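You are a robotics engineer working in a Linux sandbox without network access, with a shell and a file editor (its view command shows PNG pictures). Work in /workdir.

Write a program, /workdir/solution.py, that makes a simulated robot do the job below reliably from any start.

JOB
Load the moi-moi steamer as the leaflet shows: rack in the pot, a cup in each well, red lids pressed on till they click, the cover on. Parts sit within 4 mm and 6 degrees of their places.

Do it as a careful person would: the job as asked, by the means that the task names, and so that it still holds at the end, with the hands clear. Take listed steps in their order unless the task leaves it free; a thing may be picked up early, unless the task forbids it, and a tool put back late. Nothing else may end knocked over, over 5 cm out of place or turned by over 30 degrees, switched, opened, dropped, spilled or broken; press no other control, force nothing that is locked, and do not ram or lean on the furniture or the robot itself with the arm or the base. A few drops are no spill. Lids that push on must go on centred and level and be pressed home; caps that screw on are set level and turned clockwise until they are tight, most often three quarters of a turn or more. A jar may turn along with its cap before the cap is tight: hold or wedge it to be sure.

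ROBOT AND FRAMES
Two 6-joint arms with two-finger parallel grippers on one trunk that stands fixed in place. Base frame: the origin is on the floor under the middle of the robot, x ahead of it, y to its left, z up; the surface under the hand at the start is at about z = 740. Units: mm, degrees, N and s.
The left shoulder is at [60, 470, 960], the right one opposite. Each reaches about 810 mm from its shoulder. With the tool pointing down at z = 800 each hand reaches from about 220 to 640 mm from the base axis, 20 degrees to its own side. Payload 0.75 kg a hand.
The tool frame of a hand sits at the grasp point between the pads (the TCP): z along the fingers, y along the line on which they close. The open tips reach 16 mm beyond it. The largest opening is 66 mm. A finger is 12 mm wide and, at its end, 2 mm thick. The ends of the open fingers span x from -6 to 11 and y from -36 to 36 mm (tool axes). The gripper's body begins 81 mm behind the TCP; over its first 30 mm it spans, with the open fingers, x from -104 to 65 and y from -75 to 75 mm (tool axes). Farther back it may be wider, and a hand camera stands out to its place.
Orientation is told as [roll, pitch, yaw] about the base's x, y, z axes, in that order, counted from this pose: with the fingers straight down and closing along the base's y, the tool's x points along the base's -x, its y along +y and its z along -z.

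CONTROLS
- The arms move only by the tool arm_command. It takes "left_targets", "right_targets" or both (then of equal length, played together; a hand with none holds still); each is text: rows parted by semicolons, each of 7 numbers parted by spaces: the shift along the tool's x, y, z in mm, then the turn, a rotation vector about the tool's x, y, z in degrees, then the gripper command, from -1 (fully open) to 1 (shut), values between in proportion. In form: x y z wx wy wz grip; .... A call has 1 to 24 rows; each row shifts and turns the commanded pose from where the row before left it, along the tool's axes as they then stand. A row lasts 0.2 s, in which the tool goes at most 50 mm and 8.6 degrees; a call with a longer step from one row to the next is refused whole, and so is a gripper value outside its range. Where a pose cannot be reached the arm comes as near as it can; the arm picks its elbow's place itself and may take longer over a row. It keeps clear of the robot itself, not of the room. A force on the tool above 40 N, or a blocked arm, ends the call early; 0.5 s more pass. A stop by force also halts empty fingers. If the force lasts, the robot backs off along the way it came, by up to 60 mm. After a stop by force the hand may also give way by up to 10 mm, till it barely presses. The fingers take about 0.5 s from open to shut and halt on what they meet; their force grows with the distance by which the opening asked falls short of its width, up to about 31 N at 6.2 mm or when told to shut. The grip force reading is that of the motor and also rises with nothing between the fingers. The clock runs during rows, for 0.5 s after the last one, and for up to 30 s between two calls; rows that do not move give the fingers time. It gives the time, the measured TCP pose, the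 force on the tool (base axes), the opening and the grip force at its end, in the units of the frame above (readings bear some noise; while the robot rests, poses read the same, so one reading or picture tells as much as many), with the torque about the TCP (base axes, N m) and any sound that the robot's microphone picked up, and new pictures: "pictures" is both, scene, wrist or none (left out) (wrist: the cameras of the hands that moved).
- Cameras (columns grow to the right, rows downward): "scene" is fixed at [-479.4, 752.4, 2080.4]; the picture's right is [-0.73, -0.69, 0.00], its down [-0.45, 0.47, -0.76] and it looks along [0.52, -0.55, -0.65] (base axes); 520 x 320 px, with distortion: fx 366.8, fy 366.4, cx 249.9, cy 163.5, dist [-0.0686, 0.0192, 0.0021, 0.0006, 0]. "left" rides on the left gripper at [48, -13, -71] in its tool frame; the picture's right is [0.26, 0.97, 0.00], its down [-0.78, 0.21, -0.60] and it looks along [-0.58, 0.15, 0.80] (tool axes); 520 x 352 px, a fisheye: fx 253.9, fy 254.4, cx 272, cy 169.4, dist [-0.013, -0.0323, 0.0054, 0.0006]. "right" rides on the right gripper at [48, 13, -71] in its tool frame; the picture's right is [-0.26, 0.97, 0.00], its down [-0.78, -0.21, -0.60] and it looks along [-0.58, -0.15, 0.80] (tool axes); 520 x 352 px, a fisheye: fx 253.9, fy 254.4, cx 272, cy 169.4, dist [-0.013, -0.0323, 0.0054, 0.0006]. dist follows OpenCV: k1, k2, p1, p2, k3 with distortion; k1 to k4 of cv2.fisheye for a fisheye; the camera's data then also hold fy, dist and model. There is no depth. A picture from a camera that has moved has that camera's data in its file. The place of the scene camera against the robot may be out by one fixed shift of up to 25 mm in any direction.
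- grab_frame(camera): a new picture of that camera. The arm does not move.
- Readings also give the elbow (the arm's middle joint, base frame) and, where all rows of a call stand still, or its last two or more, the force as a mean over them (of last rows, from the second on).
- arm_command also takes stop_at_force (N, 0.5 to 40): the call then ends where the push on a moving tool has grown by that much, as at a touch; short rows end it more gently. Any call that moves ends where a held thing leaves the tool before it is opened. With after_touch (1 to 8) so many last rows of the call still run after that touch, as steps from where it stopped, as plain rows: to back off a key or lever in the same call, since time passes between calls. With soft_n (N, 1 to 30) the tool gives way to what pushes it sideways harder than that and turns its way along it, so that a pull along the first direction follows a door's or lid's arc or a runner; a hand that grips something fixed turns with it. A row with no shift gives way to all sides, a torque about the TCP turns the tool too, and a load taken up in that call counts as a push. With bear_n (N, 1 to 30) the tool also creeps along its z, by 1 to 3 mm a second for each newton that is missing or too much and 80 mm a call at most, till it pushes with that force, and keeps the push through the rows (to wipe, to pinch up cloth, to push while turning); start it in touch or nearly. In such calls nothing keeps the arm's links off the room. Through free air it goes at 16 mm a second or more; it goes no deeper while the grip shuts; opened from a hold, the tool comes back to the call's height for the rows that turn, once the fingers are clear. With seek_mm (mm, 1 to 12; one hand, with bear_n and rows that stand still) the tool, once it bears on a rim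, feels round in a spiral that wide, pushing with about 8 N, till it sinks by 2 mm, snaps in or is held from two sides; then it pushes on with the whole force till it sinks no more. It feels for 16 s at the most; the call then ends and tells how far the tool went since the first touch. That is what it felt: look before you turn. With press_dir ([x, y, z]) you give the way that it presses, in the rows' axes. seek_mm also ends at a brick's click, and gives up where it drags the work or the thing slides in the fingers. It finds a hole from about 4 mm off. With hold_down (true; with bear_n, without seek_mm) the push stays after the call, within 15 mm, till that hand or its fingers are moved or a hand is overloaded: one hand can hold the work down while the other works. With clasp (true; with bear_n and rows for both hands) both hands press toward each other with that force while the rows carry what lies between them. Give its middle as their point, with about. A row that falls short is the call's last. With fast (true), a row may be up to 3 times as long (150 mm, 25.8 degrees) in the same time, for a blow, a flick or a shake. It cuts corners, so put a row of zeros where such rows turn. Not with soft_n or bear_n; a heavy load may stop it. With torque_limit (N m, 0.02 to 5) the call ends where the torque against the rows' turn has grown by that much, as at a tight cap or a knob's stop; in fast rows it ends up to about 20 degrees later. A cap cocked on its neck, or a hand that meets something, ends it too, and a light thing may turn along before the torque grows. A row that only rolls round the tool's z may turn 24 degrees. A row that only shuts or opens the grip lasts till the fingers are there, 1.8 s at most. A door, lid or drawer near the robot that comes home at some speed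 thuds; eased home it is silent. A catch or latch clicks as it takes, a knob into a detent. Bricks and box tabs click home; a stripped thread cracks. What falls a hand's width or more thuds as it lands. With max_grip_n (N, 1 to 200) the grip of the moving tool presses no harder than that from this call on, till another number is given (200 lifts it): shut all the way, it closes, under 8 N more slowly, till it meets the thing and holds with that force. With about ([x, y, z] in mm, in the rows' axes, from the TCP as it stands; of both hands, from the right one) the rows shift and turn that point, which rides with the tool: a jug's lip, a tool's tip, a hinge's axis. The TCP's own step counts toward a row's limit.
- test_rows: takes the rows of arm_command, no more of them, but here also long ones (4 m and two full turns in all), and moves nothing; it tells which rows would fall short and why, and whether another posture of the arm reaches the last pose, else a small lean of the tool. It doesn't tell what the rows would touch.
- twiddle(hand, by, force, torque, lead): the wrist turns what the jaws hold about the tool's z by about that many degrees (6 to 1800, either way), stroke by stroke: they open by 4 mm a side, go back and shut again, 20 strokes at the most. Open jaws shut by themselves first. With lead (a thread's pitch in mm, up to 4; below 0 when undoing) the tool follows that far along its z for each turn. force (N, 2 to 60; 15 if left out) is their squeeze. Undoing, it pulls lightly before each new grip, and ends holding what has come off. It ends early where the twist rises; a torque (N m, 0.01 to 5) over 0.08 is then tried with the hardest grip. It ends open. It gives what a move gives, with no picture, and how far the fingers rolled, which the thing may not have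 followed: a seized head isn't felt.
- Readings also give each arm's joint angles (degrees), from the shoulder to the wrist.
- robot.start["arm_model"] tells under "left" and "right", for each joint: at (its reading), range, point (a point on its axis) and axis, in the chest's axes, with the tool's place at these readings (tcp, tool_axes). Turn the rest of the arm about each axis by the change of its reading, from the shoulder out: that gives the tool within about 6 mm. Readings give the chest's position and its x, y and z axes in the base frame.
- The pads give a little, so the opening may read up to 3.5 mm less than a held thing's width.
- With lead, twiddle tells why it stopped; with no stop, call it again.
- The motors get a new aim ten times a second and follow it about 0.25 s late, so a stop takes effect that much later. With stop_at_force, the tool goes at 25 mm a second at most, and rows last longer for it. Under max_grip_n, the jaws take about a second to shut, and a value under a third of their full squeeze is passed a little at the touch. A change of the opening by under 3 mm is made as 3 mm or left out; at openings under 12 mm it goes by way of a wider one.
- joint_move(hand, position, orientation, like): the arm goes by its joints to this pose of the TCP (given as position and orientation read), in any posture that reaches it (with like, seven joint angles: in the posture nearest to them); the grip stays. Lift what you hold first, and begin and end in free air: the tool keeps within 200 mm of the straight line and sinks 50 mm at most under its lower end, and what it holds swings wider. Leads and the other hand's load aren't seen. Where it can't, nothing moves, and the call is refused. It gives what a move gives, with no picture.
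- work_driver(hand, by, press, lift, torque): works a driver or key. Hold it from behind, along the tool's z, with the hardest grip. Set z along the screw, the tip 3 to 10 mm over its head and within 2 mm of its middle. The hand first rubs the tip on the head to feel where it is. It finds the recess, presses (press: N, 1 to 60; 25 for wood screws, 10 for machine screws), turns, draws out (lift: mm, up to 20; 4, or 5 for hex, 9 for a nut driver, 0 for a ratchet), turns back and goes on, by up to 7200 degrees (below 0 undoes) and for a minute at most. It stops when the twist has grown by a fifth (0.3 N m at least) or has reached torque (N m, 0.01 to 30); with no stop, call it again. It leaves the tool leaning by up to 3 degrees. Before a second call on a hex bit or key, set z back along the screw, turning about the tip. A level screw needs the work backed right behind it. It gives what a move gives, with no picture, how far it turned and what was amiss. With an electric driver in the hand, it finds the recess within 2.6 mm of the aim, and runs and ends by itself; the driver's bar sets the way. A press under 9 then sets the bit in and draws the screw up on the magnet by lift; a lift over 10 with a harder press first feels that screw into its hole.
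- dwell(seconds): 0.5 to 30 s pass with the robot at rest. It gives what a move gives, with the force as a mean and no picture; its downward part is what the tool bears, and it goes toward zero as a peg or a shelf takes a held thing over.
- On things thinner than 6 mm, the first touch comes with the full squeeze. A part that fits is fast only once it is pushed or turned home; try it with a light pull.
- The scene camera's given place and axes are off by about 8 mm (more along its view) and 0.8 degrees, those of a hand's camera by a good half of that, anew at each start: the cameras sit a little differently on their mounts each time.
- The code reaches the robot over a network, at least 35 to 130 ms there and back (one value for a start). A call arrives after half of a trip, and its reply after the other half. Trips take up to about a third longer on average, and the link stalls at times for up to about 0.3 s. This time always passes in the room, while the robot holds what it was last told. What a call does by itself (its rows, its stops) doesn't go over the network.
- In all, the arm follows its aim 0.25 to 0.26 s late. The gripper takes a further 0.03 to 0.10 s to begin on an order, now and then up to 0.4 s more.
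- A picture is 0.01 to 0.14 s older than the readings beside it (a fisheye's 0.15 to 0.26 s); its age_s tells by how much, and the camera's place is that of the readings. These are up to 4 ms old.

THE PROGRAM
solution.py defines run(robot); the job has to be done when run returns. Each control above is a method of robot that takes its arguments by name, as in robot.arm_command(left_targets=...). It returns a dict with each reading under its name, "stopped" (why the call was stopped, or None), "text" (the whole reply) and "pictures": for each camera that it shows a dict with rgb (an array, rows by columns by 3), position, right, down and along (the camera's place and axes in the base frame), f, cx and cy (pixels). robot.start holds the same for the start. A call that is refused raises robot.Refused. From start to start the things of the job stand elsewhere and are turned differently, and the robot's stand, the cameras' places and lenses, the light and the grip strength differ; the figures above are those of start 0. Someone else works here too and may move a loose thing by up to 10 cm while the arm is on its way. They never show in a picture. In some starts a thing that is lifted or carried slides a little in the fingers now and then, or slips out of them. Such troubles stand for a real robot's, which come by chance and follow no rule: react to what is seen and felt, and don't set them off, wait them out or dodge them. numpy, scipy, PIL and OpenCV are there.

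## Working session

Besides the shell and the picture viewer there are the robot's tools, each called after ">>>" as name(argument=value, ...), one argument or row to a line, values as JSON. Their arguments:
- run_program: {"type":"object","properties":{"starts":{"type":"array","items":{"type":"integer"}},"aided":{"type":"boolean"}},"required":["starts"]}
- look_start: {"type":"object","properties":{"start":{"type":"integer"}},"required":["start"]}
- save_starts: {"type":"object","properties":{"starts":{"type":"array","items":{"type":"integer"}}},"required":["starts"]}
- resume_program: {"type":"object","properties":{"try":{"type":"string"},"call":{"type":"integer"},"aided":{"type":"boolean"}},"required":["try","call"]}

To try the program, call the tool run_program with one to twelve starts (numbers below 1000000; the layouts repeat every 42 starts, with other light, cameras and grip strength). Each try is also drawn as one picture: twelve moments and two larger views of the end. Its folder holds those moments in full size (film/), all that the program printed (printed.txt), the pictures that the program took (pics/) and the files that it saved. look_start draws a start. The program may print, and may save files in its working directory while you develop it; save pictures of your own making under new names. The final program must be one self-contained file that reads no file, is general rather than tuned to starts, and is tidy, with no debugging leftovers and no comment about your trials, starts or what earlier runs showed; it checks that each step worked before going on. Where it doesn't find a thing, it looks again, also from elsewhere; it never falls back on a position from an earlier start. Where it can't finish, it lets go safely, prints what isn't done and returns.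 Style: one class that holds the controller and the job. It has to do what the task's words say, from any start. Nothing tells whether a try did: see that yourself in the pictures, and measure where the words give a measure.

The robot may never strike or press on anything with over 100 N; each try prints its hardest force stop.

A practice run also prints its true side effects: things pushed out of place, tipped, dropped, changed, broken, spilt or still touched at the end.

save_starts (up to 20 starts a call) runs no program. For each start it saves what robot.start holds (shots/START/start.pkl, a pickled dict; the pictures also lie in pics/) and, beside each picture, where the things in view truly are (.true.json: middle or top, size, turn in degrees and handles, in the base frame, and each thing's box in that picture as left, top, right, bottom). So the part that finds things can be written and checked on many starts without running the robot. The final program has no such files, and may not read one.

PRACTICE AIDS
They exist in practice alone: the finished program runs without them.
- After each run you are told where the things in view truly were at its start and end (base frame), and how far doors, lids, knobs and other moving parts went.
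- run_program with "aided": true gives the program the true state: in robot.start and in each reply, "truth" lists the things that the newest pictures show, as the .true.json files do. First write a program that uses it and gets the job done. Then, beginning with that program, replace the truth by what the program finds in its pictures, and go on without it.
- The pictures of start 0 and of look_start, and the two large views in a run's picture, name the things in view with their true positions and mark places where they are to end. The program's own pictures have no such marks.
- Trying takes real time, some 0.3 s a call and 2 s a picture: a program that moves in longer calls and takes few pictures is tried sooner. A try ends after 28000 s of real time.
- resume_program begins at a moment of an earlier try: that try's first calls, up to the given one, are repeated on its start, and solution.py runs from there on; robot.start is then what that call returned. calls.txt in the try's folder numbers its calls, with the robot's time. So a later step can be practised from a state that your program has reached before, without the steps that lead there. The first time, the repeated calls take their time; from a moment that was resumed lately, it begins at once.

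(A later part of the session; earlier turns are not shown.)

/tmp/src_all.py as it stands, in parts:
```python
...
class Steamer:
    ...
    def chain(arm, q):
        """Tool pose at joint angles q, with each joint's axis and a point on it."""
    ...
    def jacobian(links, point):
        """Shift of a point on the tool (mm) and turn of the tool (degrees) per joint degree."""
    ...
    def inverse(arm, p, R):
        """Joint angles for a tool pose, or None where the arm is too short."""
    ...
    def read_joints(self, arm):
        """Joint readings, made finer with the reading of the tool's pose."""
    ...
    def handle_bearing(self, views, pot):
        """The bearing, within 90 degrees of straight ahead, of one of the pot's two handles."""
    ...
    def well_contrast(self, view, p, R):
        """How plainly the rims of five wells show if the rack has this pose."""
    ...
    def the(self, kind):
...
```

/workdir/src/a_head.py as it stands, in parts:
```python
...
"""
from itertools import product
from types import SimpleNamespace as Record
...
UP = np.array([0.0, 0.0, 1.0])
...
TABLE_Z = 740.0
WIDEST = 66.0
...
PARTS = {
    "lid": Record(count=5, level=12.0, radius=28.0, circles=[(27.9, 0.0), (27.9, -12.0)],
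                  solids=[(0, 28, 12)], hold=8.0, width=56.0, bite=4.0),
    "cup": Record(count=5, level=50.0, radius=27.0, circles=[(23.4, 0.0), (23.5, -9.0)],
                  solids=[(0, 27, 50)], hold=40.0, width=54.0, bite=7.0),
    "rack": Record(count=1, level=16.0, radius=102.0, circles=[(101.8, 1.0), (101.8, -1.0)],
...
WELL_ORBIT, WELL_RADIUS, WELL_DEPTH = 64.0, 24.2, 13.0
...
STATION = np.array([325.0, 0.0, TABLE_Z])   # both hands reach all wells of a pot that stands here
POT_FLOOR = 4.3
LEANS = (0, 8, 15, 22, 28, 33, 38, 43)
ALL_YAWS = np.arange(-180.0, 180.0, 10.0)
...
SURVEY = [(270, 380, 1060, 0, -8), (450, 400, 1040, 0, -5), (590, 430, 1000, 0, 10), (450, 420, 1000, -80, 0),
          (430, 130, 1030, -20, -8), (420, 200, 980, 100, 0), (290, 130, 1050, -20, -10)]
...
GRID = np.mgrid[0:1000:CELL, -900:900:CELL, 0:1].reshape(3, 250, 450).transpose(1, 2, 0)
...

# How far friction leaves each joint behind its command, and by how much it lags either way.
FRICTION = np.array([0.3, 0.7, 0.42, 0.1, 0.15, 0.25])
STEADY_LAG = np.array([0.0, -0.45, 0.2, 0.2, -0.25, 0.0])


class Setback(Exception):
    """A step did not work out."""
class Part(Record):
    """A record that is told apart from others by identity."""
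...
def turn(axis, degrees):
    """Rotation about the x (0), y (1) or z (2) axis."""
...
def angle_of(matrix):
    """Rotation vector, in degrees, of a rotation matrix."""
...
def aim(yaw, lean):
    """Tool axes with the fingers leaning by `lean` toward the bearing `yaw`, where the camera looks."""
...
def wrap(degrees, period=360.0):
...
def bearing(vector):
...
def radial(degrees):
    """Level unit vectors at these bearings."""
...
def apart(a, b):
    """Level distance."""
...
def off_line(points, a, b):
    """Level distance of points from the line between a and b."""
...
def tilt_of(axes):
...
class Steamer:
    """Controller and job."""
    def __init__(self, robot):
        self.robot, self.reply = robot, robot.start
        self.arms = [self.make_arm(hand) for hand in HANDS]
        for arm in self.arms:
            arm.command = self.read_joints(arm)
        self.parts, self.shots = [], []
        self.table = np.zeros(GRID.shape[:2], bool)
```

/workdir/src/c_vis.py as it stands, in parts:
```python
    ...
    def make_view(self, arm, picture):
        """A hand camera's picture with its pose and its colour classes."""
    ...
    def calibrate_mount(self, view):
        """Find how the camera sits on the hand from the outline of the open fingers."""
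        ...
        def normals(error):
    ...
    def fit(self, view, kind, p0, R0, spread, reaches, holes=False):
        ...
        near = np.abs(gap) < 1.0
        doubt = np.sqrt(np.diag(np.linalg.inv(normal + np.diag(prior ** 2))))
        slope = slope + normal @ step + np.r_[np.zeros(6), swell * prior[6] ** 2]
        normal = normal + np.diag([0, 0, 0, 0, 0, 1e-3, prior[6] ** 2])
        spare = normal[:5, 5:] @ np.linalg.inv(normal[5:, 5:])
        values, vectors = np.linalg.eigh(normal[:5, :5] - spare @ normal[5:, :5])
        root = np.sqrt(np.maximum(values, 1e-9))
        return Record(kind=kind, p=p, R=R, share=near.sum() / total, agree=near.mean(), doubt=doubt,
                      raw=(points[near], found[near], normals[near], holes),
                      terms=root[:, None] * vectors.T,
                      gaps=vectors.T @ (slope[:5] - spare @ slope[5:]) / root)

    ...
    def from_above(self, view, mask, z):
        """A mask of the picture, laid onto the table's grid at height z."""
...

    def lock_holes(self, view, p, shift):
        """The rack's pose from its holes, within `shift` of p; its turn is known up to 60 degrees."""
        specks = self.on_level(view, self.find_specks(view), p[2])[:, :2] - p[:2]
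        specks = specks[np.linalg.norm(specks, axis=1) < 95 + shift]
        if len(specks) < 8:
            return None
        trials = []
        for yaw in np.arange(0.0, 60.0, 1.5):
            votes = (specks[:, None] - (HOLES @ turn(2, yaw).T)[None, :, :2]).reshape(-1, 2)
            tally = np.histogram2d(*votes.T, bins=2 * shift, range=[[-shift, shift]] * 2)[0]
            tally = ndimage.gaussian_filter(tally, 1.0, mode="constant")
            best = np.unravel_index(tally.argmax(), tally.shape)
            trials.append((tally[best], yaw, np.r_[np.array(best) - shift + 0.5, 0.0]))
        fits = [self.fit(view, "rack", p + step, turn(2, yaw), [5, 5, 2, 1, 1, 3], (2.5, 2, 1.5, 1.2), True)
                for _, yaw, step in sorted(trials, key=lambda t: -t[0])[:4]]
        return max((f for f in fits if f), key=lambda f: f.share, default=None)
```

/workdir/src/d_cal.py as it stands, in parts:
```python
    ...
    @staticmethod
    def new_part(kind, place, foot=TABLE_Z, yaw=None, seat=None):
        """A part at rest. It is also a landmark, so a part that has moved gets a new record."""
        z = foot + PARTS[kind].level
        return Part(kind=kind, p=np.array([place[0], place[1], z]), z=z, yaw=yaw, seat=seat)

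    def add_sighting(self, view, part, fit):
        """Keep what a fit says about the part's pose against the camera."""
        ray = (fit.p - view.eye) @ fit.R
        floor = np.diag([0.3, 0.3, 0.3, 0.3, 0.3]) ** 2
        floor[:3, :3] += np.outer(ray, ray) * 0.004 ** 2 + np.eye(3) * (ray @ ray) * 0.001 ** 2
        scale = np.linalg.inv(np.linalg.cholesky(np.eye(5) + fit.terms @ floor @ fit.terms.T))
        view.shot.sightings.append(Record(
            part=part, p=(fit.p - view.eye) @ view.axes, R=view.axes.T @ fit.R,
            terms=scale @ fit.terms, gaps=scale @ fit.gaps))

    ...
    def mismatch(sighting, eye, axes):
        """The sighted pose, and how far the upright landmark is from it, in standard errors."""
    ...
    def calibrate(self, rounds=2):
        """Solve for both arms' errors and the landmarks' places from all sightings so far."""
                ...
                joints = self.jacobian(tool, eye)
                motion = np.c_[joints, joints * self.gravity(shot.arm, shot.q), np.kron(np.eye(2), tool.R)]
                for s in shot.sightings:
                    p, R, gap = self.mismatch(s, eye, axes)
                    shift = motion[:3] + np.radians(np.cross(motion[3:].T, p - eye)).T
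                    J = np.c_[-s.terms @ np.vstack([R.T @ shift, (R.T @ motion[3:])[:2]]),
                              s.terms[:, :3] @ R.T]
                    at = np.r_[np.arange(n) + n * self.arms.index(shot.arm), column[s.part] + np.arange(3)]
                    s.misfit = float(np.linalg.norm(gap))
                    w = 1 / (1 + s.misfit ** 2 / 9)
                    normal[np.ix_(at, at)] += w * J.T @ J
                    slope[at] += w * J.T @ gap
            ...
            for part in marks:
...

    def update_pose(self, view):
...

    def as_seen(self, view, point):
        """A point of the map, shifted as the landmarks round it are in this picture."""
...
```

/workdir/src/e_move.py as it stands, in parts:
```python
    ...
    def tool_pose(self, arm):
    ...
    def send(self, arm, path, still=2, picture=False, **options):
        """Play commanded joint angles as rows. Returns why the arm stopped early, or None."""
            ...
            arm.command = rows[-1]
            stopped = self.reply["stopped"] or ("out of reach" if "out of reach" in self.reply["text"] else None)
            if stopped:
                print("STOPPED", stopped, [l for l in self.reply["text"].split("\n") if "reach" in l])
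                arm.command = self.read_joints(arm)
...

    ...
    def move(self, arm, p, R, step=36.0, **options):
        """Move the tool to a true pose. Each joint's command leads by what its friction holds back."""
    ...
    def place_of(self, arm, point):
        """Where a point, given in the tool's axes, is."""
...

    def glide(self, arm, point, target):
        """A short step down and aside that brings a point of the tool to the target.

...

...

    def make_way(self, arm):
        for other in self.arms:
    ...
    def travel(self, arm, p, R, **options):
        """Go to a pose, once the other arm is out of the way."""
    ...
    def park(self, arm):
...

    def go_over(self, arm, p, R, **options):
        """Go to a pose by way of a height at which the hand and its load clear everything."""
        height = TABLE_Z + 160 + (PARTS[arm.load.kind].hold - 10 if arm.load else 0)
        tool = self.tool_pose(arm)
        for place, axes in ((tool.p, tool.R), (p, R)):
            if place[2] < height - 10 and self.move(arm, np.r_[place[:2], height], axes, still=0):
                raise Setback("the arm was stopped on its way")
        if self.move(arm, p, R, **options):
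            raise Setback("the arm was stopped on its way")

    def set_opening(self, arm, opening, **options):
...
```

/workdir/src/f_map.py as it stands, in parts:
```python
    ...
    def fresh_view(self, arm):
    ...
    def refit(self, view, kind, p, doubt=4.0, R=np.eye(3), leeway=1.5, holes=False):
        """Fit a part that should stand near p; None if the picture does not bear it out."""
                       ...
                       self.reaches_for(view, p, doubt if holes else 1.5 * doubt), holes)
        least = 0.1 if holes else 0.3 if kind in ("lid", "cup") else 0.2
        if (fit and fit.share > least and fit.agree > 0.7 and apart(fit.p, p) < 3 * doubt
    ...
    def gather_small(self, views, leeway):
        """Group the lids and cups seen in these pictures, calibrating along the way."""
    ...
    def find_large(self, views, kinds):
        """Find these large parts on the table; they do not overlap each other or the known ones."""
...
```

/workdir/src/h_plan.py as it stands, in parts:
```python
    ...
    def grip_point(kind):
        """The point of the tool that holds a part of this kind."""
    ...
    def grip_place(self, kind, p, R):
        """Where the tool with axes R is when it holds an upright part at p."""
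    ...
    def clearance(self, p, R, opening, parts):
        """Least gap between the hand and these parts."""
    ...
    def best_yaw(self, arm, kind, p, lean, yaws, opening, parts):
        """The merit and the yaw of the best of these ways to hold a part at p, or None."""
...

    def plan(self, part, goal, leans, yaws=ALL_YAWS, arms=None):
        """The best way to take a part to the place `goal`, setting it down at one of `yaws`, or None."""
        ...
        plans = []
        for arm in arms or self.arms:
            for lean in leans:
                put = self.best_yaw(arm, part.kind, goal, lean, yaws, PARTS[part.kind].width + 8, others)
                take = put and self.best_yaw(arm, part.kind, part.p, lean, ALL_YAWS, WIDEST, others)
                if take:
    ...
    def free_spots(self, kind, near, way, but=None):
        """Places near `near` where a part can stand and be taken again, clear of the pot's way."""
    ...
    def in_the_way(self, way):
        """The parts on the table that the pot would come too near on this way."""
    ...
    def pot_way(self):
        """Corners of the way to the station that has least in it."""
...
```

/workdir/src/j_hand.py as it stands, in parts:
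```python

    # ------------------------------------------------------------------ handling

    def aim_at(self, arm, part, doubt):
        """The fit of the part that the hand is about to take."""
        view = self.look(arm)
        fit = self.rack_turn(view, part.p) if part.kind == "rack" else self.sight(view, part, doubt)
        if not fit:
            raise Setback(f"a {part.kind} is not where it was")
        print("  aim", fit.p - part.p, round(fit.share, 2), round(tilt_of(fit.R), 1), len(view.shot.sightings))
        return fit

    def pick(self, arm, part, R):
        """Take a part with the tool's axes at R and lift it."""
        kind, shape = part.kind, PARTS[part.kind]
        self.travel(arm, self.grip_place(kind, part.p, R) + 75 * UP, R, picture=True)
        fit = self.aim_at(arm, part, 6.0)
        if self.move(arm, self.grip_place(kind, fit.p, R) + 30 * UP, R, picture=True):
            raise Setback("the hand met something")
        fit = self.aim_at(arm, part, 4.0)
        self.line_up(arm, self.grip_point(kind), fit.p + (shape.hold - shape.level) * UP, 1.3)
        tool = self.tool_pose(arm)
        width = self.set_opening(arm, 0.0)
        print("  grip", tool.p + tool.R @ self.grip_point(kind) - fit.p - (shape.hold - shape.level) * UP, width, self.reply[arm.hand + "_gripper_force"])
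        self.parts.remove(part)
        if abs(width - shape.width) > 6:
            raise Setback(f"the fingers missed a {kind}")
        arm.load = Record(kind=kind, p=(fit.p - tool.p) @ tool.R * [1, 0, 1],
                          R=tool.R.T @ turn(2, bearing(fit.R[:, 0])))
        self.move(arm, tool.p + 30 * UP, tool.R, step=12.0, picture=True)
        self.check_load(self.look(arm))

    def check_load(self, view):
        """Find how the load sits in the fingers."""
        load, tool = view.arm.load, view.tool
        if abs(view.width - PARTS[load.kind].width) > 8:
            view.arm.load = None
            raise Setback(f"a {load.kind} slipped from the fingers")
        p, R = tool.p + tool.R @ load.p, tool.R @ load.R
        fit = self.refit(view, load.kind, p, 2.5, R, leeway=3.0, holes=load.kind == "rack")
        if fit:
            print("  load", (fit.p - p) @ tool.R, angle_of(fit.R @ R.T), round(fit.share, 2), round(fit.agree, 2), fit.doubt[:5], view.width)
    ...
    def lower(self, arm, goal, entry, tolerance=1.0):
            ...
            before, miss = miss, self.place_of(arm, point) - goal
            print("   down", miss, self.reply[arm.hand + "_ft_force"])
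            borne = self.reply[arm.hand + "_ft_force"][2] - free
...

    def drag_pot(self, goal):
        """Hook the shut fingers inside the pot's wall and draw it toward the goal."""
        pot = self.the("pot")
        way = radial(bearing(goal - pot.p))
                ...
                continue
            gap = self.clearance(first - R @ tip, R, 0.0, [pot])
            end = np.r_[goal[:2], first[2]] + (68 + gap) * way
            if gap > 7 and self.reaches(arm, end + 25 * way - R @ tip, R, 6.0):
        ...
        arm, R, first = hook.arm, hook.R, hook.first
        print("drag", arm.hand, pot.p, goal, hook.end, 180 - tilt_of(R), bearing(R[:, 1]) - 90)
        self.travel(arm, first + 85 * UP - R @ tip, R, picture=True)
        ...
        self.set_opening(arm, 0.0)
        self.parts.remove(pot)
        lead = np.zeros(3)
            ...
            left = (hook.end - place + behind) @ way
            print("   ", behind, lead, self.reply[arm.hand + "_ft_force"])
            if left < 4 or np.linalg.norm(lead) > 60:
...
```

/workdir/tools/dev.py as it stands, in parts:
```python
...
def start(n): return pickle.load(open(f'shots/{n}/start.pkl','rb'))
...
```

```bash
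cd /workdir; tail -5 runs/021_start26/printed.txt | cut -c1-250; ls runs/021_start26/pics/*.png | tail -2; python3 tools/mont.py view/a.png 2 1.3 $(ls runs/021_start26/pics/*.png | tail -2) 2>&1 | tail -1; cat tools/t17.py | head -30
```

```text
   down [2.49 0.59 3.09] [1.1, -0.5, 2.7]
   down [ 1.27 -0.22  0.52] [-1.7, -0.8, 8.1]
  noted [ 0.61 -0.63 -0.25] 0.92 0.4
drag left [604.06  42.22 840.01] [325.   0. 740.] [247.66 -11.7  818.01] 21.99999999999997 -10.0
SETBACK a pot is not where it was
runs/021_start26/pics/106_right.png
runs/021_start26/pics/111_left.png
exec(open('tools/replay.py').read())
import io,contextlib
C=[]
for run in sys.argv[1:]:
    r=Replay(run); s=Steamer(r)
    og=Steamer.look
    def look(self,arm):
        v=og(self,arm)
        items=[(p.p.copy(),np.eye(3),'seat' if p.seat else 'table') for p in self.parts if p.kind=='cup' and np.linalg.norm(p.p-v.eye)<330]
        if arm.load and arm.load.kind=='cup': items.append((v.tool.p+v.tool.R@arm.load.p,v.tool.R@arm.load.R,'load'))
        for p,R,w in items:
            uv=self.pixels(v,p+23*radial(ALL_YAWS))
            if (sample(v.clear,uv)>0).mean()>.7: C.append((run,r.n,Record(**{k:getattr(v,k) for k in 'rgb focal centre lens eye axes clear colour warmth'.split()}),p,R,w))
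        return v
    Steamer.look=look
    with contextlib.redirect_stdout(io.StringIO()):
      try: s.work()
      except (Setback,End) as e: pass
    Steamer.look=og
pickle.dump(C,open('/tmp/cups.pkl','wb')); print(len(C))
```

View /workdir/view/a.png

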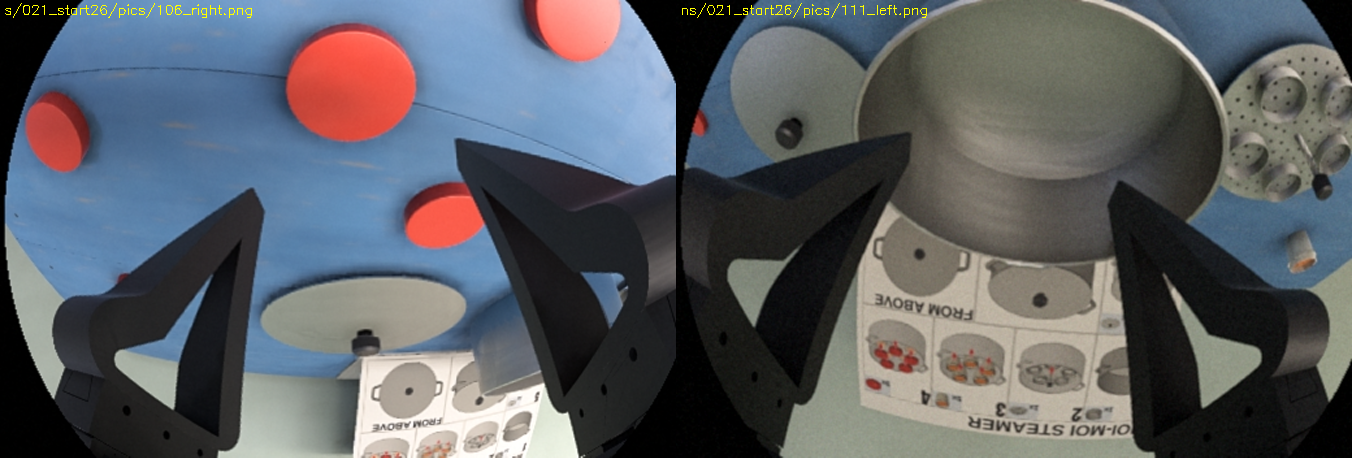

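```bash
cd /workdir; cp -r src /workdir/tools/src_021; python3 - <<'E'
import re
def sub(f,a,b,cnt=1):
    t=open(f).read(); assert a in t,(f,a); open(f,'w').write(t.replace(a,b,cnt))
def between(f,a,b,new):
    t=open(f).read(); i=t.index(a); j=t.index(b,i) if b else len(t); open(f,'w').write(t[:i]+new+t[j:])
H='src/a_head.py'
sub(H,'from itertools import product','from functools import partial\nfrom itertools import product')
sub(H,'POT_FLOOR = 4.3\n','''# Where the rack and the cover sit against the pot, a cup against the rack and a lid against its cup.
SEAT = {"rack": -79.2 * UP, "cover": 2.0 * UP, "cup": 49.3 * UP, "lid": 4.0 * UP}
WELL_FROM_HANDLE = 90.0
''')
sub(H,'''

# How far friction leaves''','''
# How far friction leaves''')
sub(H,'''STEADY_LAG = np.array([0.0, -0.45, 0.2, 0.2, -0.25, 0.0])
''','''STEADY_LAG = np.array([0.0, -0.45, 0.2, 0.2, -0.25, 0.0])
COMPLIANCE = np.array([0.6, 0.24, 0.24, 1.0, 1.0, 0.0])   # degrees per N m
EASED = np.array([0.25, 0.7, 0.93, 1.0])
''')
sub(H,'''        self.parts, self.shots = [], []
''','''        self.parts, self.shots = [], []
        self.rack_turn, self.clicks, self.closed = None, 0, set()
''')
M='src/e_move.py'
sub(M,'''            stopped = self.reply["stopped"] or''','''            self.clicks += any(sound in str(self.reply.get("heard")) for sound in ("snap", "click"))
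            if self.reply.get("heard"): print("HEARD", self.reply["heard"])  # dbg
            stopped = self.reply["stopped"] or''')
sub(M,'''if "reach" in l])''','''if "reach" in l])  # dbg''')
between(M,'    def glide(','    def make_way(','''    def force_on(self, arm):
        return np.array(self.reply[arm.hand + "_ft_force"])

    def ease_to(self, arm, command):
        return self.send(arm, arm.command + np.outer(EASED, command - arm.command), still=0)

    def glide(self, arm, point, target):
        """A short step down and aside that brings a point of the tool to the target.

        The command is only shifted, so the joints stay on the same side of their friction.
        The first joint alone, whose friction is widest at the tool, is led across it.
        """
        miss, asked = target - self.place_of(arm, point), self.chain(arm, arm.command)
        out = radial(bearing(asked.points[3] - arm.shoulder))
        command = self.inverse(arm, asked.p + 0.8 * (miss @ out) * out + min(miss[2], 0.0) * UP, asked.R)
        if command is None:
            raise Setback("a place is out of reach")
        across = miss @ np.cross(UP, out)
        if abs(across) > 0.5:
            swing = -arm.side * np.degrees(across / apart(target, arm.shoulder))
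            arm.sense[0] = np.sign(swing)
            edge = self.read_joints(arm)[0] + FRICTION[0] * arm.sense[0]
            command[0] = 0.8 * swing + (command[0] if (command[0] - edge) * swing > 0 else edge)
        return self.ease_to(arm, command)

    def descend(self, arm, point, target):
        """Glide down in even steps till a point of the tool is at the target; False if it meets something."""
        free = self.force_on(arm)[2]
        for _ in range(20):
            miss = self.place_of(arm, point) - target
            print("      miss", miss, self.force_on(arm))  # dbg
            if miss[2] < 2.0:
                return True
            if (self.glide(arm, point, target + miss[2] * (1 - 1 / np.ceil(miss[2] / 8.5)) * UP)
                    or self.force_on(arm)[2] > free + 11):
                break
        return False

    def line_up(self, arm, point, target, tolerance):
        """Bring a point of the tool down to a target in free air, from anew if it ends up beside it."""
        R = self.tool_pose(arm).R
        for tries in range(6):
            if not self.descend(arm, point, target):
                raise Setback("the hand met something")
            if apart(self.place_of(arm, point), target) < tolerance * (1 + tries / 5):
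                return
            print("    again")  # dbg
            for height in (45, 26):
                self.move(arm, target + height * UP - R @ point, R, step=15.0)
        raise Setback("the hand could not be lined up")

    def bear(self, arm, point, force):
        """Press straight down at a point of the tool. Each joint takes its share, so the tool does not skid."""
        tool = self.tool_pose(arm)
        levers = np.degrees(self.jacobian(tool, tool.p + tool.R @ point)[:3]) / 1000
        excess = self.force_on(arm) - force * UP
        torques = np.r_[excess @ levers[:, :3], excess[2] * levers[2, 3:]]
        return self.ease_to(arm, arm.command + COMPLIANCE * torques)

''')
V='src/c_vis.py'
sub(V,'''    def lock_holes(self, view, p, shift):
        """The rack's pose from its holes, within `shift` of p; its turn is known up to 60 degrees."""''','''    def lock_holes(self, view, p, shift, yaws):
        """The rack's pose from its holes, within `shift` of p and near one of these turns."""''')
sub(V,'for yaw in np.arange(0.0, 60.0, 1.5):','for yaw in yaws:')
sub(V,'''                      raw=(points[near], found[near], normals[near], holes),
''','''                      raw=(points[near], found[near], normals[near], holes),  # dbg
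''')
C='src/d_cal.py'
between(C,'    def new_part(','    def add_sighting(','''    def new_part(kind, place, seat=None, yaw=None, well=None):
        """A part at rest. It is also a landmark, so a part that has moved gets a new record."""
        z = seat.z + SEAT[kind][2] if seat else TABLE_Z + PARTS[kind].level
        return Part(kind=kind, p=np.array([place[0], place[1], z]), z=z, seat=seat, yaw=yaw, well=well)

''')
sub(C,'''                    s.misfit = float(np.linalg.norm(gap))
                    w = 1 / (1 + s.misfit ** 2 / 9)''','''                    w = 1 / (1 + gap @ gap / 9)''')
between(C,'    def as_seen(',None,'''    def as_seen(self, view, point, marks):
        """A point of the map, shifted as these landmarks are in the picture; None if none shows."""
        rows, gaps = [np.diag([1 / 5.0, 1 / 5.0, 1 / 1.5] + [1 / 0.3] * 3)], [np.zeros(6)]
        for s in view.shot.sightings:
            if s.part in marks:
                p, R, gap = self.mismatch(s, view.eye, view.axes)
                shift = np.c_[np.eye(3), np.radians(np.cross(np.eye(3), p - point)).T]
                weight = 1 / (1 + apart(p, point) / 40)
                rows.append(weight * s.terms @ np.vstack([R.T @ shift, np.c_[np.zeros((2, 3)), R.T[:2]]]))
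                gaps.append(weight * gap)
        if len(rows) == 1:
            return None
        return point - np.linalg.lstsq(np.vstack(rows), np.concatenate(gaps), rcond=None)[0][:3]
''')
F='src/f_map.py'
sub(F,'''least = 0.1 if holes else 0.3 if kind in ("lid", "cup") else 0.2''','''least = 0.1 if holes or kind == "pot" else 0.3 if kind in ("lid", "cup") else 0.2''')
E
cat > src/i_look.py <<'E'

    # ------------------------------------------------------------------ taking stock

    def loose(self, kind):
        """The parts of this kind that stand on the table."""
        return [part for part in self.parts if part.kind == kind and not part.seat]

    def seated(self, kind, well=None):
        """The part of this kind that is in its place, or None."""
        return next((part for part in self.parts if part.kind == kind and part.seat and part.well == well), None)

    def pot(self):
        for part in self.loose("pot"):
            return part
        raise Setback("the pot was not found")

    def steamer(self):
        """The pot and all that is in it."""
        return [part for part in self.parts if part.seat or part.kind == "pot"]

    def well_place(self, well):
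        """Where a cup in this well belongs."""
        rack = self.seated("rack")
        return rack.p + WELL_ORBIT * radial(rack.yaw + 72 * well) + SEAT["cup"]

    def look_from(self, arm, p, R):
        self.travel(arm, p, R, picture=True)
        return self.fresh_view(arm)

    def survey(self):
        """Look the table over with both hands and find what stands on it."""
        views, first = [], not self.shots
        for arm in self.arms:
            own = [self.look_from(arm, np.array([x, y * arm.side, z], float), aim(yaw * arm.side, lean))
                   for x, y, z, yaw, lean in SURVEY]
            if first:
                self.gather_small(own, 15.0)
            views += own
        self.parts = self.gather_small(views, 3.0)
        self.parts += self.find_large(views, ["pot", "rack", "cover"])
        self.table = sum(self.from_above(view, view.colour["table"], TABLE_Z) for view in views) > 0.9
        self.table &= GRID[..., 0] > 140
        for part in self.parts:
            self.table |= off_line(GRID, part.p, part.p) < PARTS[part.kind].radius + 12
        print("survey", " ".join(f"{p.kind}({p.p[0]:.0f},{p.p[1]:.0f})" for p in self.parts))  # dbg
        if not self.loose("rack") or apart(self.pot().p, STATION) < 60:
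            self.find_pot(self.pot().p)

    def sight(self, view, part, doubt=4.0):
        """Fit a known part in a picture, or None."""
        if any(other.seat is part and other.kind in ("lid", "cover") for other in self.parts):
            return None
        if part.kind == "rack" and part.yaw is not None:
            return self.refit(view, "rack", part.p, doubt, turn(2, part.yaw), holes=True)
        return self.refit(view, part.kind, part.p, doubt)

    def look(self, arm):
        """Take in the newest picture and calibrate on the known parts that it shows."""
        view = self.fresh_view(arm)
        for part in self.parts:
            fit = self.sight(view, part)
            if fit:
                self.add_sighting(view, part, fit)
        self.calibrate(1)
        self.update_pose(view)
        return view

    def fit_rack(self, view, p, yaw=None):
        """The rack's fit near p, with its x axis toward one of the wells, or None."""
        fit = self.lock_holes(view, p, 8, np.arange(0.0, 60.0, 1.5) if yaw is None else yaw + np.arange(-4.5, 5, 1.5))
        if not fit or fit.share < 0.12:
            return None
        if yaw is None:
            fit.R = max((fit.R @ turn(2, angle) for angle in range(0, 360, 60)),
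                        key=lambda R: self.well_contrast(view, fit.p, R))
        return fit

    def enter(self, kind, fits, seat=None, well=None):
        """Put a part on the map by its fits, given as pairs of view and fit; None if there is no fit."""
        fits = [(view, fit) for view, fit in fits if fit]
        if not fits:
            return None
        best = max((fit for _, fit in fits), key=lambda fit: fit.share)
        part = self.new_part(kind, best.p, seat, bearing(best.R[:, 0]) if seat else None, well)
        self.parts.append(part)
        for view, fit in fits:
            self.add_sighting(view, part, fit)
        return part

    def find_pot(self, near):
        """Find the pot and what is in it anew, with both hands from above."""
        self.parts = [part for part in self.parts if part not in self.steamer()]
        views = []
        for arm in self.arms:
            yaw = bearing(near - arm.shoulder)
            self.travel(arm, np.r_[(near - 70 * radial(yaw))[:2], TABLE_Z + 240], aim(yaw, -8), picture=True)
            views.append(self.look(arm))
        self.parts += self.find_large(views, ["pot"])
        pot = self.pot()
        for view in views:
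            self.update_pose(view)
        pot.yaw = self.handle_bearing(views, pot)
        if not self.loose("rack"):
            self.inspect(pot, views)
        print("pot", pot.p, pot.yaw, [(p.kind, p.well) for p in self.steamer()[1:]], self.rack_error() if self.seated("rack") else "")  # dbg

    def inspect(self, pot, views):
        """Find what the pot holds."""
        yaw = None if self.rack_turn is None else pot.yaw + self.rack_turn
        rack = self.enter("rack", [(view, self.fit_rack(view, pot.p + SEAT["rack"], yaw)) for view in views], pot)
        if not rack:
            return
        self.rack_turn = rack.yaw - pot.yaw
        for well in range(5):
            cup = self.new_part("cup", self.well_place(well), rack, well=well)
            lid = self.enter("lid", [(view, self.refit(view, "lid", cup.p + SEAT["lid"], leeway=2.5))
                                     for view in views], cup, well)
            if lid:
                self.parts.append(cup)
            else:
                self.closed.discard(well)
                self.enter("cup", [(view, self.refit(view, "cup", cup.p)) for view in views], rack, well)
        self.calibrate()

    def rack_error(self):
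        """How far the rack in the pot is from its middle, and by how much it is turned from its place."""
        rack = self.seated("rack")
        return (rack.p - rack.seat.p) * [1, 1, 0], wrap(self.rack_turn - WELL_FROM_HANDLE, 72.0)
E
python3 - <<'E'
t=open('src/j_hand.py').read()
drag=t[t.index('    def drag_pot('):]
drag=drag.replace('pot = self.the("pot")','pot, steamer = self.pot(), self.steamer()').replace('R, 0.0, [pot])','R, 0.0, steamer)')
drag=drag.replace('''            end = np.r_[goal[:2], first[2]] + (68 + gap) * way''','''            end = np.r_[goal[:2], first[2]] + (68 + self.clearance(first - R @ tip, R, 0.0, [pot])) * way''')
drag=drag.replace('bearing(R[:, 1]) - 90)','bearing(R[:, 1]) - 90)  # dbg').replace('''self.reply[arm.hand + "_ft_force"])''','''self.force_on(arm))  # dbg''').replace('print("   ", behind','print("      drag", behind')
drag=drag.replace('self.parts.remove(pot)','self.parts = [part for part in self.parts if part not in steamer]')
open('src/j_hand.py','w').write('''
    # ------------------------------------------------------------------ handling

    def aim_at(self, arm, part, doubt):
        """The fit of the part that the hand is about to take."""
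        view = self.look(arm)
        fit = self.fit_rack(view, part.p, part.yaw) if part.kind == "rack" else self.sight(view, part, doubt)
        if not fit:
            raise Setback(f"a {part.kind} is not where it was")
        print("  aim", fit.p - part.p, round(fit.share, 2), round(tilt_of(fit.R), 1), len(view.shot.sightings))  # dbg
        return fit

    def grasp(self, arm, part, R, shift=0.0, tolerance=2.0):
        """Shut the fingers on a part, with the tool's axes at R. A shift draws the part aside by that much."""
        kind, shape = part.kind, PARTS[part.kind]
        self.travel(arm, self.grip_place(kind, part.p, R) + 75 * UP, R, picture=True)
        fit = self.aim_at(arm, part, 6.0)
        if self.move(arm, self.grip_place(kind, fit.p, R) + 30 * UP, R, step=20.0, picture=True):
            raise Setback("the hand met something")
        fit = self.aim_at(arm, part, 4.0)
        self.line_up(arm, self.grip_point(kind), fit.p + shift + (shape.hold - shape.level) * UP, tolerance)
        tool = self.tool_pose(arm)
        width = self.set_opening(arm, 0.0)
        print("  grip", tool.p + tool.R @ self.grip_point(kind) - fit.p - (shape.hold - shape.level) * UP, width, self.reply[arm.hand + "_gripper_force"])  # dbg
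        if abs(width - shape.width) > 6:
            self.set_opening(arm, WIDEST)
            raise Setback(f"the fingers missed a {kind}")
        return Record(kind=kind, p=(fit.p - tool.p) @ tool.R * [1, 0, 1], R=tool.R.T @ turn(2, bearing(fit.R[:, 0])),
                      home=part.p, yaw=bearing(R[:, 1]) - 90)

    def pick(self, arm, part, R):
        """Take a part with the tool's axes at R and lift it."""
        arm.load = self.grasp(arm, part, R)
        self.parts.remove(part)
        tool = self.tool_pose(arm)
        self.move(arm, tool.p + 30 * UP, tool.R, step=12.0, picture=True)
        self.check_load(self.look(arm))

    def check_load(self, view):
        """Find how the load sits in the fingers."""
        load, tool = view.arm.load, view.tool
        if abs(view.width - PARTS[load.kind].width) > 8:
            view.arm.load = None
            raise Setback(f"a {load.kind} slipped from the fingers")
        p, R = tool.p + tool.R @ load.p, tool.R @ load.R
        fits = [self.refit(view, load.kind, p, doubt, R, leeway, load.kind == "rack")
                for doubt, leeway in ((2.5, 3.0), (5.0, 10.0))]
        fit = max(filter(None, fits), key=lambda fit: fit.share + 0.05 * (fit is fits[0]), default=None)
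        if fit:
            print("  load", (fit.p - p) @ tool.R, angle_of(fit.R @ R.T), round(fit.share, 2), round(fit.agree, 2), fit is fits[0], view.width)  # dbg
            load.p, load.R = (fit.p - tool.p) @ tool.R, tool.R.T @ fit.R
        else: print("  LOAD not fitted", view.width)  # dbg

    @staticmethod
    def upright(arm, yaw):
        """Tool axes that hold the load upright, with the camera looking toward `yaw`."""
        axes = arm.load.R.T
        return turn(2, yaw + 90 - bearing(axes[:, 1])) @ axes

    def carry(self, arm, p, yaw, far=False):
        """Bring the load to p, over everything if that is far, and look."""
        R = self.upright(arm, yaw)
        if far:
            self.travel(arm, p - R @ arm.load.p, R, picture=True)
        elif self.move(arm, p - R @ arm.load.p, R, step=15.0, picture=True):
            raise Setback("the load met something")
        view = self.look(arm)
        self.check_load(view)
        return view

    def land(self, arm, goal):
        """Lower the load till it rests. Returns whether that is at the goal's height."""
        point = arm.load.p
        if self.descend(arm, point, goal + 2.5 * UP):
            self.glide(arm, point, goal - UP)
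        self.bear(arm, point, 8.0)
        print("   down", self.place_of(arm, point) - goal, self.force_on(arm))  # dbg
        return self.place_of(arm, point)[2] - goal[2] < 4.0

    def put(self, arm, place, yaw, heights, tolerance, marks=()):
        """Bring the load to rest at a place of the map, corrected by these landmarks.

        It is carried to the first of three heights above the place, aimed from the second
        and lined up at the third. If it catches on something, it is lifted and aimed anew.
        """
        high, aiming, entry = heights
        for tries in range(4):
            self.carry(arm, place + high * UP, yaw, far=not tries)
            view = self.carry(arm, place + aiming * UP, yaw)
            goal = self.as_seen(view, place, marks) if marks else place
            if goal is None:
                raise Setback("the pot is not where it was")
            print("  seen", goal - place, [s.part.kind for s in view.shot.sightings if s.part in marks])  # dbg
            self.line_up(arm, arm.load.p, goal + entry * UP, tolerance)
            if self.land(arm, goal):
                return goal
            print("  CAUGHT")  # dbg
            self.bear(arm, arm.load.p, 0.0)
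        raise Setback(f"a {arm.load.kind} does not go into its place")

    def let_go(self, arm, opening=WIDEST):
        """Ease off, open, rise, and return the picture from there."""
        self.bear(arm, np.zeros(3), 0.0)
        self.set_opening(arm, opening)
        arm.load = None
        tool = self.tool_pose(arm)
        self.move(arm, tool.p + 60 * UP, tool.R, step=15.0, still=0)
        arm.opening = WIDEST
        self.send(arm, [], picture=True)
        return self.look(arm)

    def leave(self, arm, seat=None, well=None):
        """Let go of the load, and put it on the map once it is seen to stand there."""
        kind, p = arm.load.kind, self.place_of(arm, arm.load.p)
        view = self.let_go(arm)
        fit = self.refit(view, kind, self.new_part(kind, p, seat).p)
        part = self.enter(kind, [(view, fit)], seat, well)
        if not part:
            raise Setback(f"a {kind} does not stand where it was set down")
        print("  noted", fit.p - p, round(fit.share, 2), round(tilt_of(fit.R), 1))  # dbg
        self.calibrate(1)
        return part

    def set_down(self, arm, spot, yaw):
        self.put(arm, spot, yaw, (65, 35, 10), 3.0)
        return self.leave(arm)

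    def set_aside(self, part, way):
        """Move a part to a free spot within easy reach."""
        for spot in self.free_spots(part.kind, part.p, way, but=part):
            plan = self.plan(part, spot, LEANS)
            if plan:
                print("aside", part.kind, part.p, spot, plan.arm.hand, plan.lean, plan.take, plan.put)  # dbg
                self.pick(plan.arm, part, aim(plan.take, plan.lean))
                return self.set_down(plan.arm, spot, plan.put)
        raise Setback(f"a {part.kind} cannot be moved to a free spot")

'''+drag)
t=open('src/h_plan.py').read().replace('self.the("pot")','self.pot()'); open('src/h_plan.py','w').write(t)
E
cat > src/k_job.py <<'E'

    # ------------------------------------------------------------------ the job

    def bring_pot(self):
        way = self.pot_way()
        for part in self.in_the_way(way):
            self.set_aside(part, way)
        self.drag_pot(way[1])

    def fetch(self, kind, goal, yaws):
        """Take a loose part of this kind in a grip that suits the goal. Returns the plan."""
        if not self.loose(kind):
            raise Setback(f"a {kind} was not found")
        part = min(self.loose(kind), key=lambda part: apart(part.p, goal))
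        plan = self.plan(part, goal, (15, 22), yaws)
        if not plan:
            part = self.set_aside(part, [STATION, STATION])
            plan = self.plan(part, goal, (15, 22), yaws)
        if not plan:
            raise Setback(f"a {kind} cannot be brought to its place")
        print("fetch", kind, part.p, goal, plan.arm.hand, plan.lean, plan.take, plan.put)  # dbg
        self.pick(plan.arm, part, aim(plan.take, plan.lean))
        return plan

    def load_rack(self):
        pot = self.pot()
        place = pot.p + SEAT["rack"]
        plan = self.fetch("rack", place, ALL_YAWS)
        arm = plan.arm
        held = bearing(self.upright(arm, 0.0) @ arm.load.R[:, 0])
        yaws = pot.yaw + WELL_FROM_HANDLE - held + 72 * np.arange(5)
        best = self.best_yaw(arm, "rack", place, plan.lean, yaws, 30.0, self.parts)
        if not best:
            raise Setback("the rack cannot be turned to suit the pot")
        self.put(arm, place, best[1], (130, 82, 14), 1.5, [pot])
        self.rack_turn = bearing(self.tool_pose(arm).R @ arm.load.R[:, 0]) - pot.yaw
        self.let_go(arm)
        self.find_pot(pot.p)

    def centre_rack(self):
        """Pinch the rack's knob where it belongs, which draws the rack there, and turn it true."""
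        rack, (offset, twist) = self.seated("rack"), self.rack_error()
        plan = self.plan(rack, rack.p, LEANS[:4], bearing(offset) + np.array([90.0, -90.0]), anywhere=False)
        if not plan:
            raise Setback("the rack's knob is out of reach")
        arm = plan.arm
        print("centre", arm.hand, plan.lean, plan.put)  # dbg
        grip = self.grasp(arm, rack, aim(plan.put, plan.lean), -offset, 0.9)
        if abs(twist) > 2:
            tool = self.tool_pose(arm)
            R = turn(2, -twist) @ tool.R
            self.move(arm, tool.p + (tool.R - R) @ grip.p, R)
            self.rack_turn -= twist
        self.parts = [part for part in self.parts if not part.seat]
        self.let_go(arm)
        self.find_pot(rack.p)

    def well_yaws(self, well):
        """The ways to face at a well: outward, so that the fingers pass between the cups."""
        return self.seated("rack").yaw + 72 * well + np.arange(-12.0, 13.0, 4.0)

    def load_cup(self, well):
        plan = self.fetch("cup", self.well_place(well), self.well_yaws(well))
        self.put(plan.arm, self.well_place(well), plan.put, (95, 48, WELL_DEPTH + 5), 1.1, self.steamer())
        self.leave(plan.arm, self.seated("rack"), well)

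    def press_home(self, arm, point):
        """Press a lid harder and harder till it clicks."""
        for force in (12, 16, 19, 22, 25, 28, 31, 34):
            if self.clicks or self.bear(arm, point, force):
                break
            print("   press", force, self.place_of(arm, point), self.force_on(arm))  # dbg
        self.bear(arm, point, 8.0)
        return self.clicks > 0

    def load_lid(self, well):
        cup, lid = self.seated("cup", well), self.seated("lid", well)
        self.clicks = 0
        if lid:
            plan = self.plan(lid, lid.p, (15, 22), self.well_yaws(well), anywhere=False)
            if not plan:
                raise Setback("a lid is out of reach")
            plan.arm.load = self.grasp(plan.arm, lid, aim(plan.put, plan.lean), tolerance=1.1)
            self.parts.remove(lid)
        else:
            plan = self.fetch("lid", cup.p + SEAT["lid"], self.well_yaws(well))
            self.put(plan.arm, cup.p + SEAT["lid"], plan.put, (85, 43, 14), 1.0, self.steamer())
        if self.press_home(plan.arm, plan.arm.load.p):
            self.closed.add(well)
        self.leave(plan.arm, cup, well)
        if len(self.closed) == 5:
            self.find_pot(self.pot().p)

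    def load_cover(self):
        pot = self.pot()
        plan = self.fetch("cover", pot.p + SEAT["cover"], ALL_YAWS)
        self.put(plan.arm, pot.p + SEAT["cover"], plan.put, (75, 42, 14), 1.0)
        self.leave(plan.arm, pot)

    def tasks(self):
        """What is not yet done, in order, each with the step that does it."""
        tasks = []
        if not self.seated("rack"):
            tasks.append(("the rack is not in the pot", self.load_rack))
        elif np.linalg.norm(self.rack_error()[0]) > 2.5 or abs(self.rack_error()[1]) > 4:
            tasks.append(("the rack is off its place", self.centre_rack))
        tasks += [(f"well {well + 1} has no cup", partial(self.load_cup, well))
                  for well in range(5) if not self.seated("cup", well)]
        tasks += [(f"no lid has clicked onto cup {well + 1}", partial(self.load_lid, well))
                  for well in range(5) if well not in self.closed]
        if not self.seated("cover"):
            tasks.append(("the cover is not on", self.load_cover))
        return tasks

    def empty_hands(self):
        """Put back what a hand holds, and open both."""
        for arm in self.arms:
            if arm.load:
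                self.set_down(arm, arm.load.home, arm.load.yaw)
            elif arm.opening < WIDEST:
                self.rise(arm)
                self.set_opening(arm, WIDEST)

    def work(self):
        for arm in self.arms:
            self.calibrate_mount(self.make_view(arm, self.robot.start["pictures"][arm.hand]))
        setbacks, mapped = 0, False
        for _ in range(60):
            if not self.tasks() or setbacks > 3:
                break
            try:
                if not mapped:
                    self.empty_hands()
                    self.survey()
                    mapped = True
                elif apart(self.pot().p, STATION) > 22:
                    self.bring_pot()
                else:
                    self.tasks()[0][1]()
            except Setback as trouble:
                print("Setback:", trouble)
                setbacks, mapped = setbacks + 1, False
        for arm in self.arms:
            self.park(arm)
        print("Not done: " + "; ".join(text for text, _ in self.tasks()) if self.tasks() else "The steamer is loaded.")
E
cat > src/z_run.py <<'E'


def run(robot):
    Steamer(robot).work()
E
python3 - <<'E'
def sub(f,a,b,cnt=1):
    t=open(f).read(); assert a in t,(f,a); open(f,'w').write(t.replace(a,b,cnt))
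P='src/h_plan.py'
sub(P,'yaws=ALL_YAWS, arms=None):','yaws=ALL_YAWS, anywhere=True):')
sub(P,'for arm in arms or self.arms:','for arm in self.arms:')
sub(P,'take = put and self.best_yaw(arm, part.kind, part.p, lean, ALL_YAWS, WIDEST, others)','take = put and (self.best_yaw(arm, part.kind, part.p, lean, ALL_YAWS, WIDEST, others) if anywhere else put)')
M='src/e_move.py'
sub(M,'''    def go_over(self, arm, p, R, **options):
        """Go to a pose by way of a height at which the hand and its load clear everything."""
        height = TABLE_Z + 160 + (PARTS[arm.load.kind].hold - 10 if arm.load else 0)
        tool = self.tool_pose(arm)
        for place, axes in ((tool.p, tool.R), (p, R)):
            if place[2] < height - 10 and self.move(arm, np.r_[place[:2], height], axes, still=0):
                raise Setback("the arm was stopped on its way")
        if self.move(arm, p, R, **options):
''','''    def rise(self, arm, pose=None):
        """Go to a height at which the hand and its load clear everything, over this pose or its own."""
        pose = pose or self.tool_pose(arm)
        height = TABLE_Z + 160 + (PARTS[arm.load.kind].hold - 10 if arm.load else 0)
        if pose.p[2] < height - 10 and self.move(arm, np.r_[pose.p[:2], height], pose.R, still=0):
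            raise Setback("the arm was stopped on its way")

    def go_over(self, arm, p, R, **options):
        """Go to a pose, over everything."""
        self.rise(arm)
        self.rise(arm, Record(p=p, R=R))
        if self.move(arm, p, R, **options):
''')
E
tools/build.sh
```

```text
1458 solution.py
```

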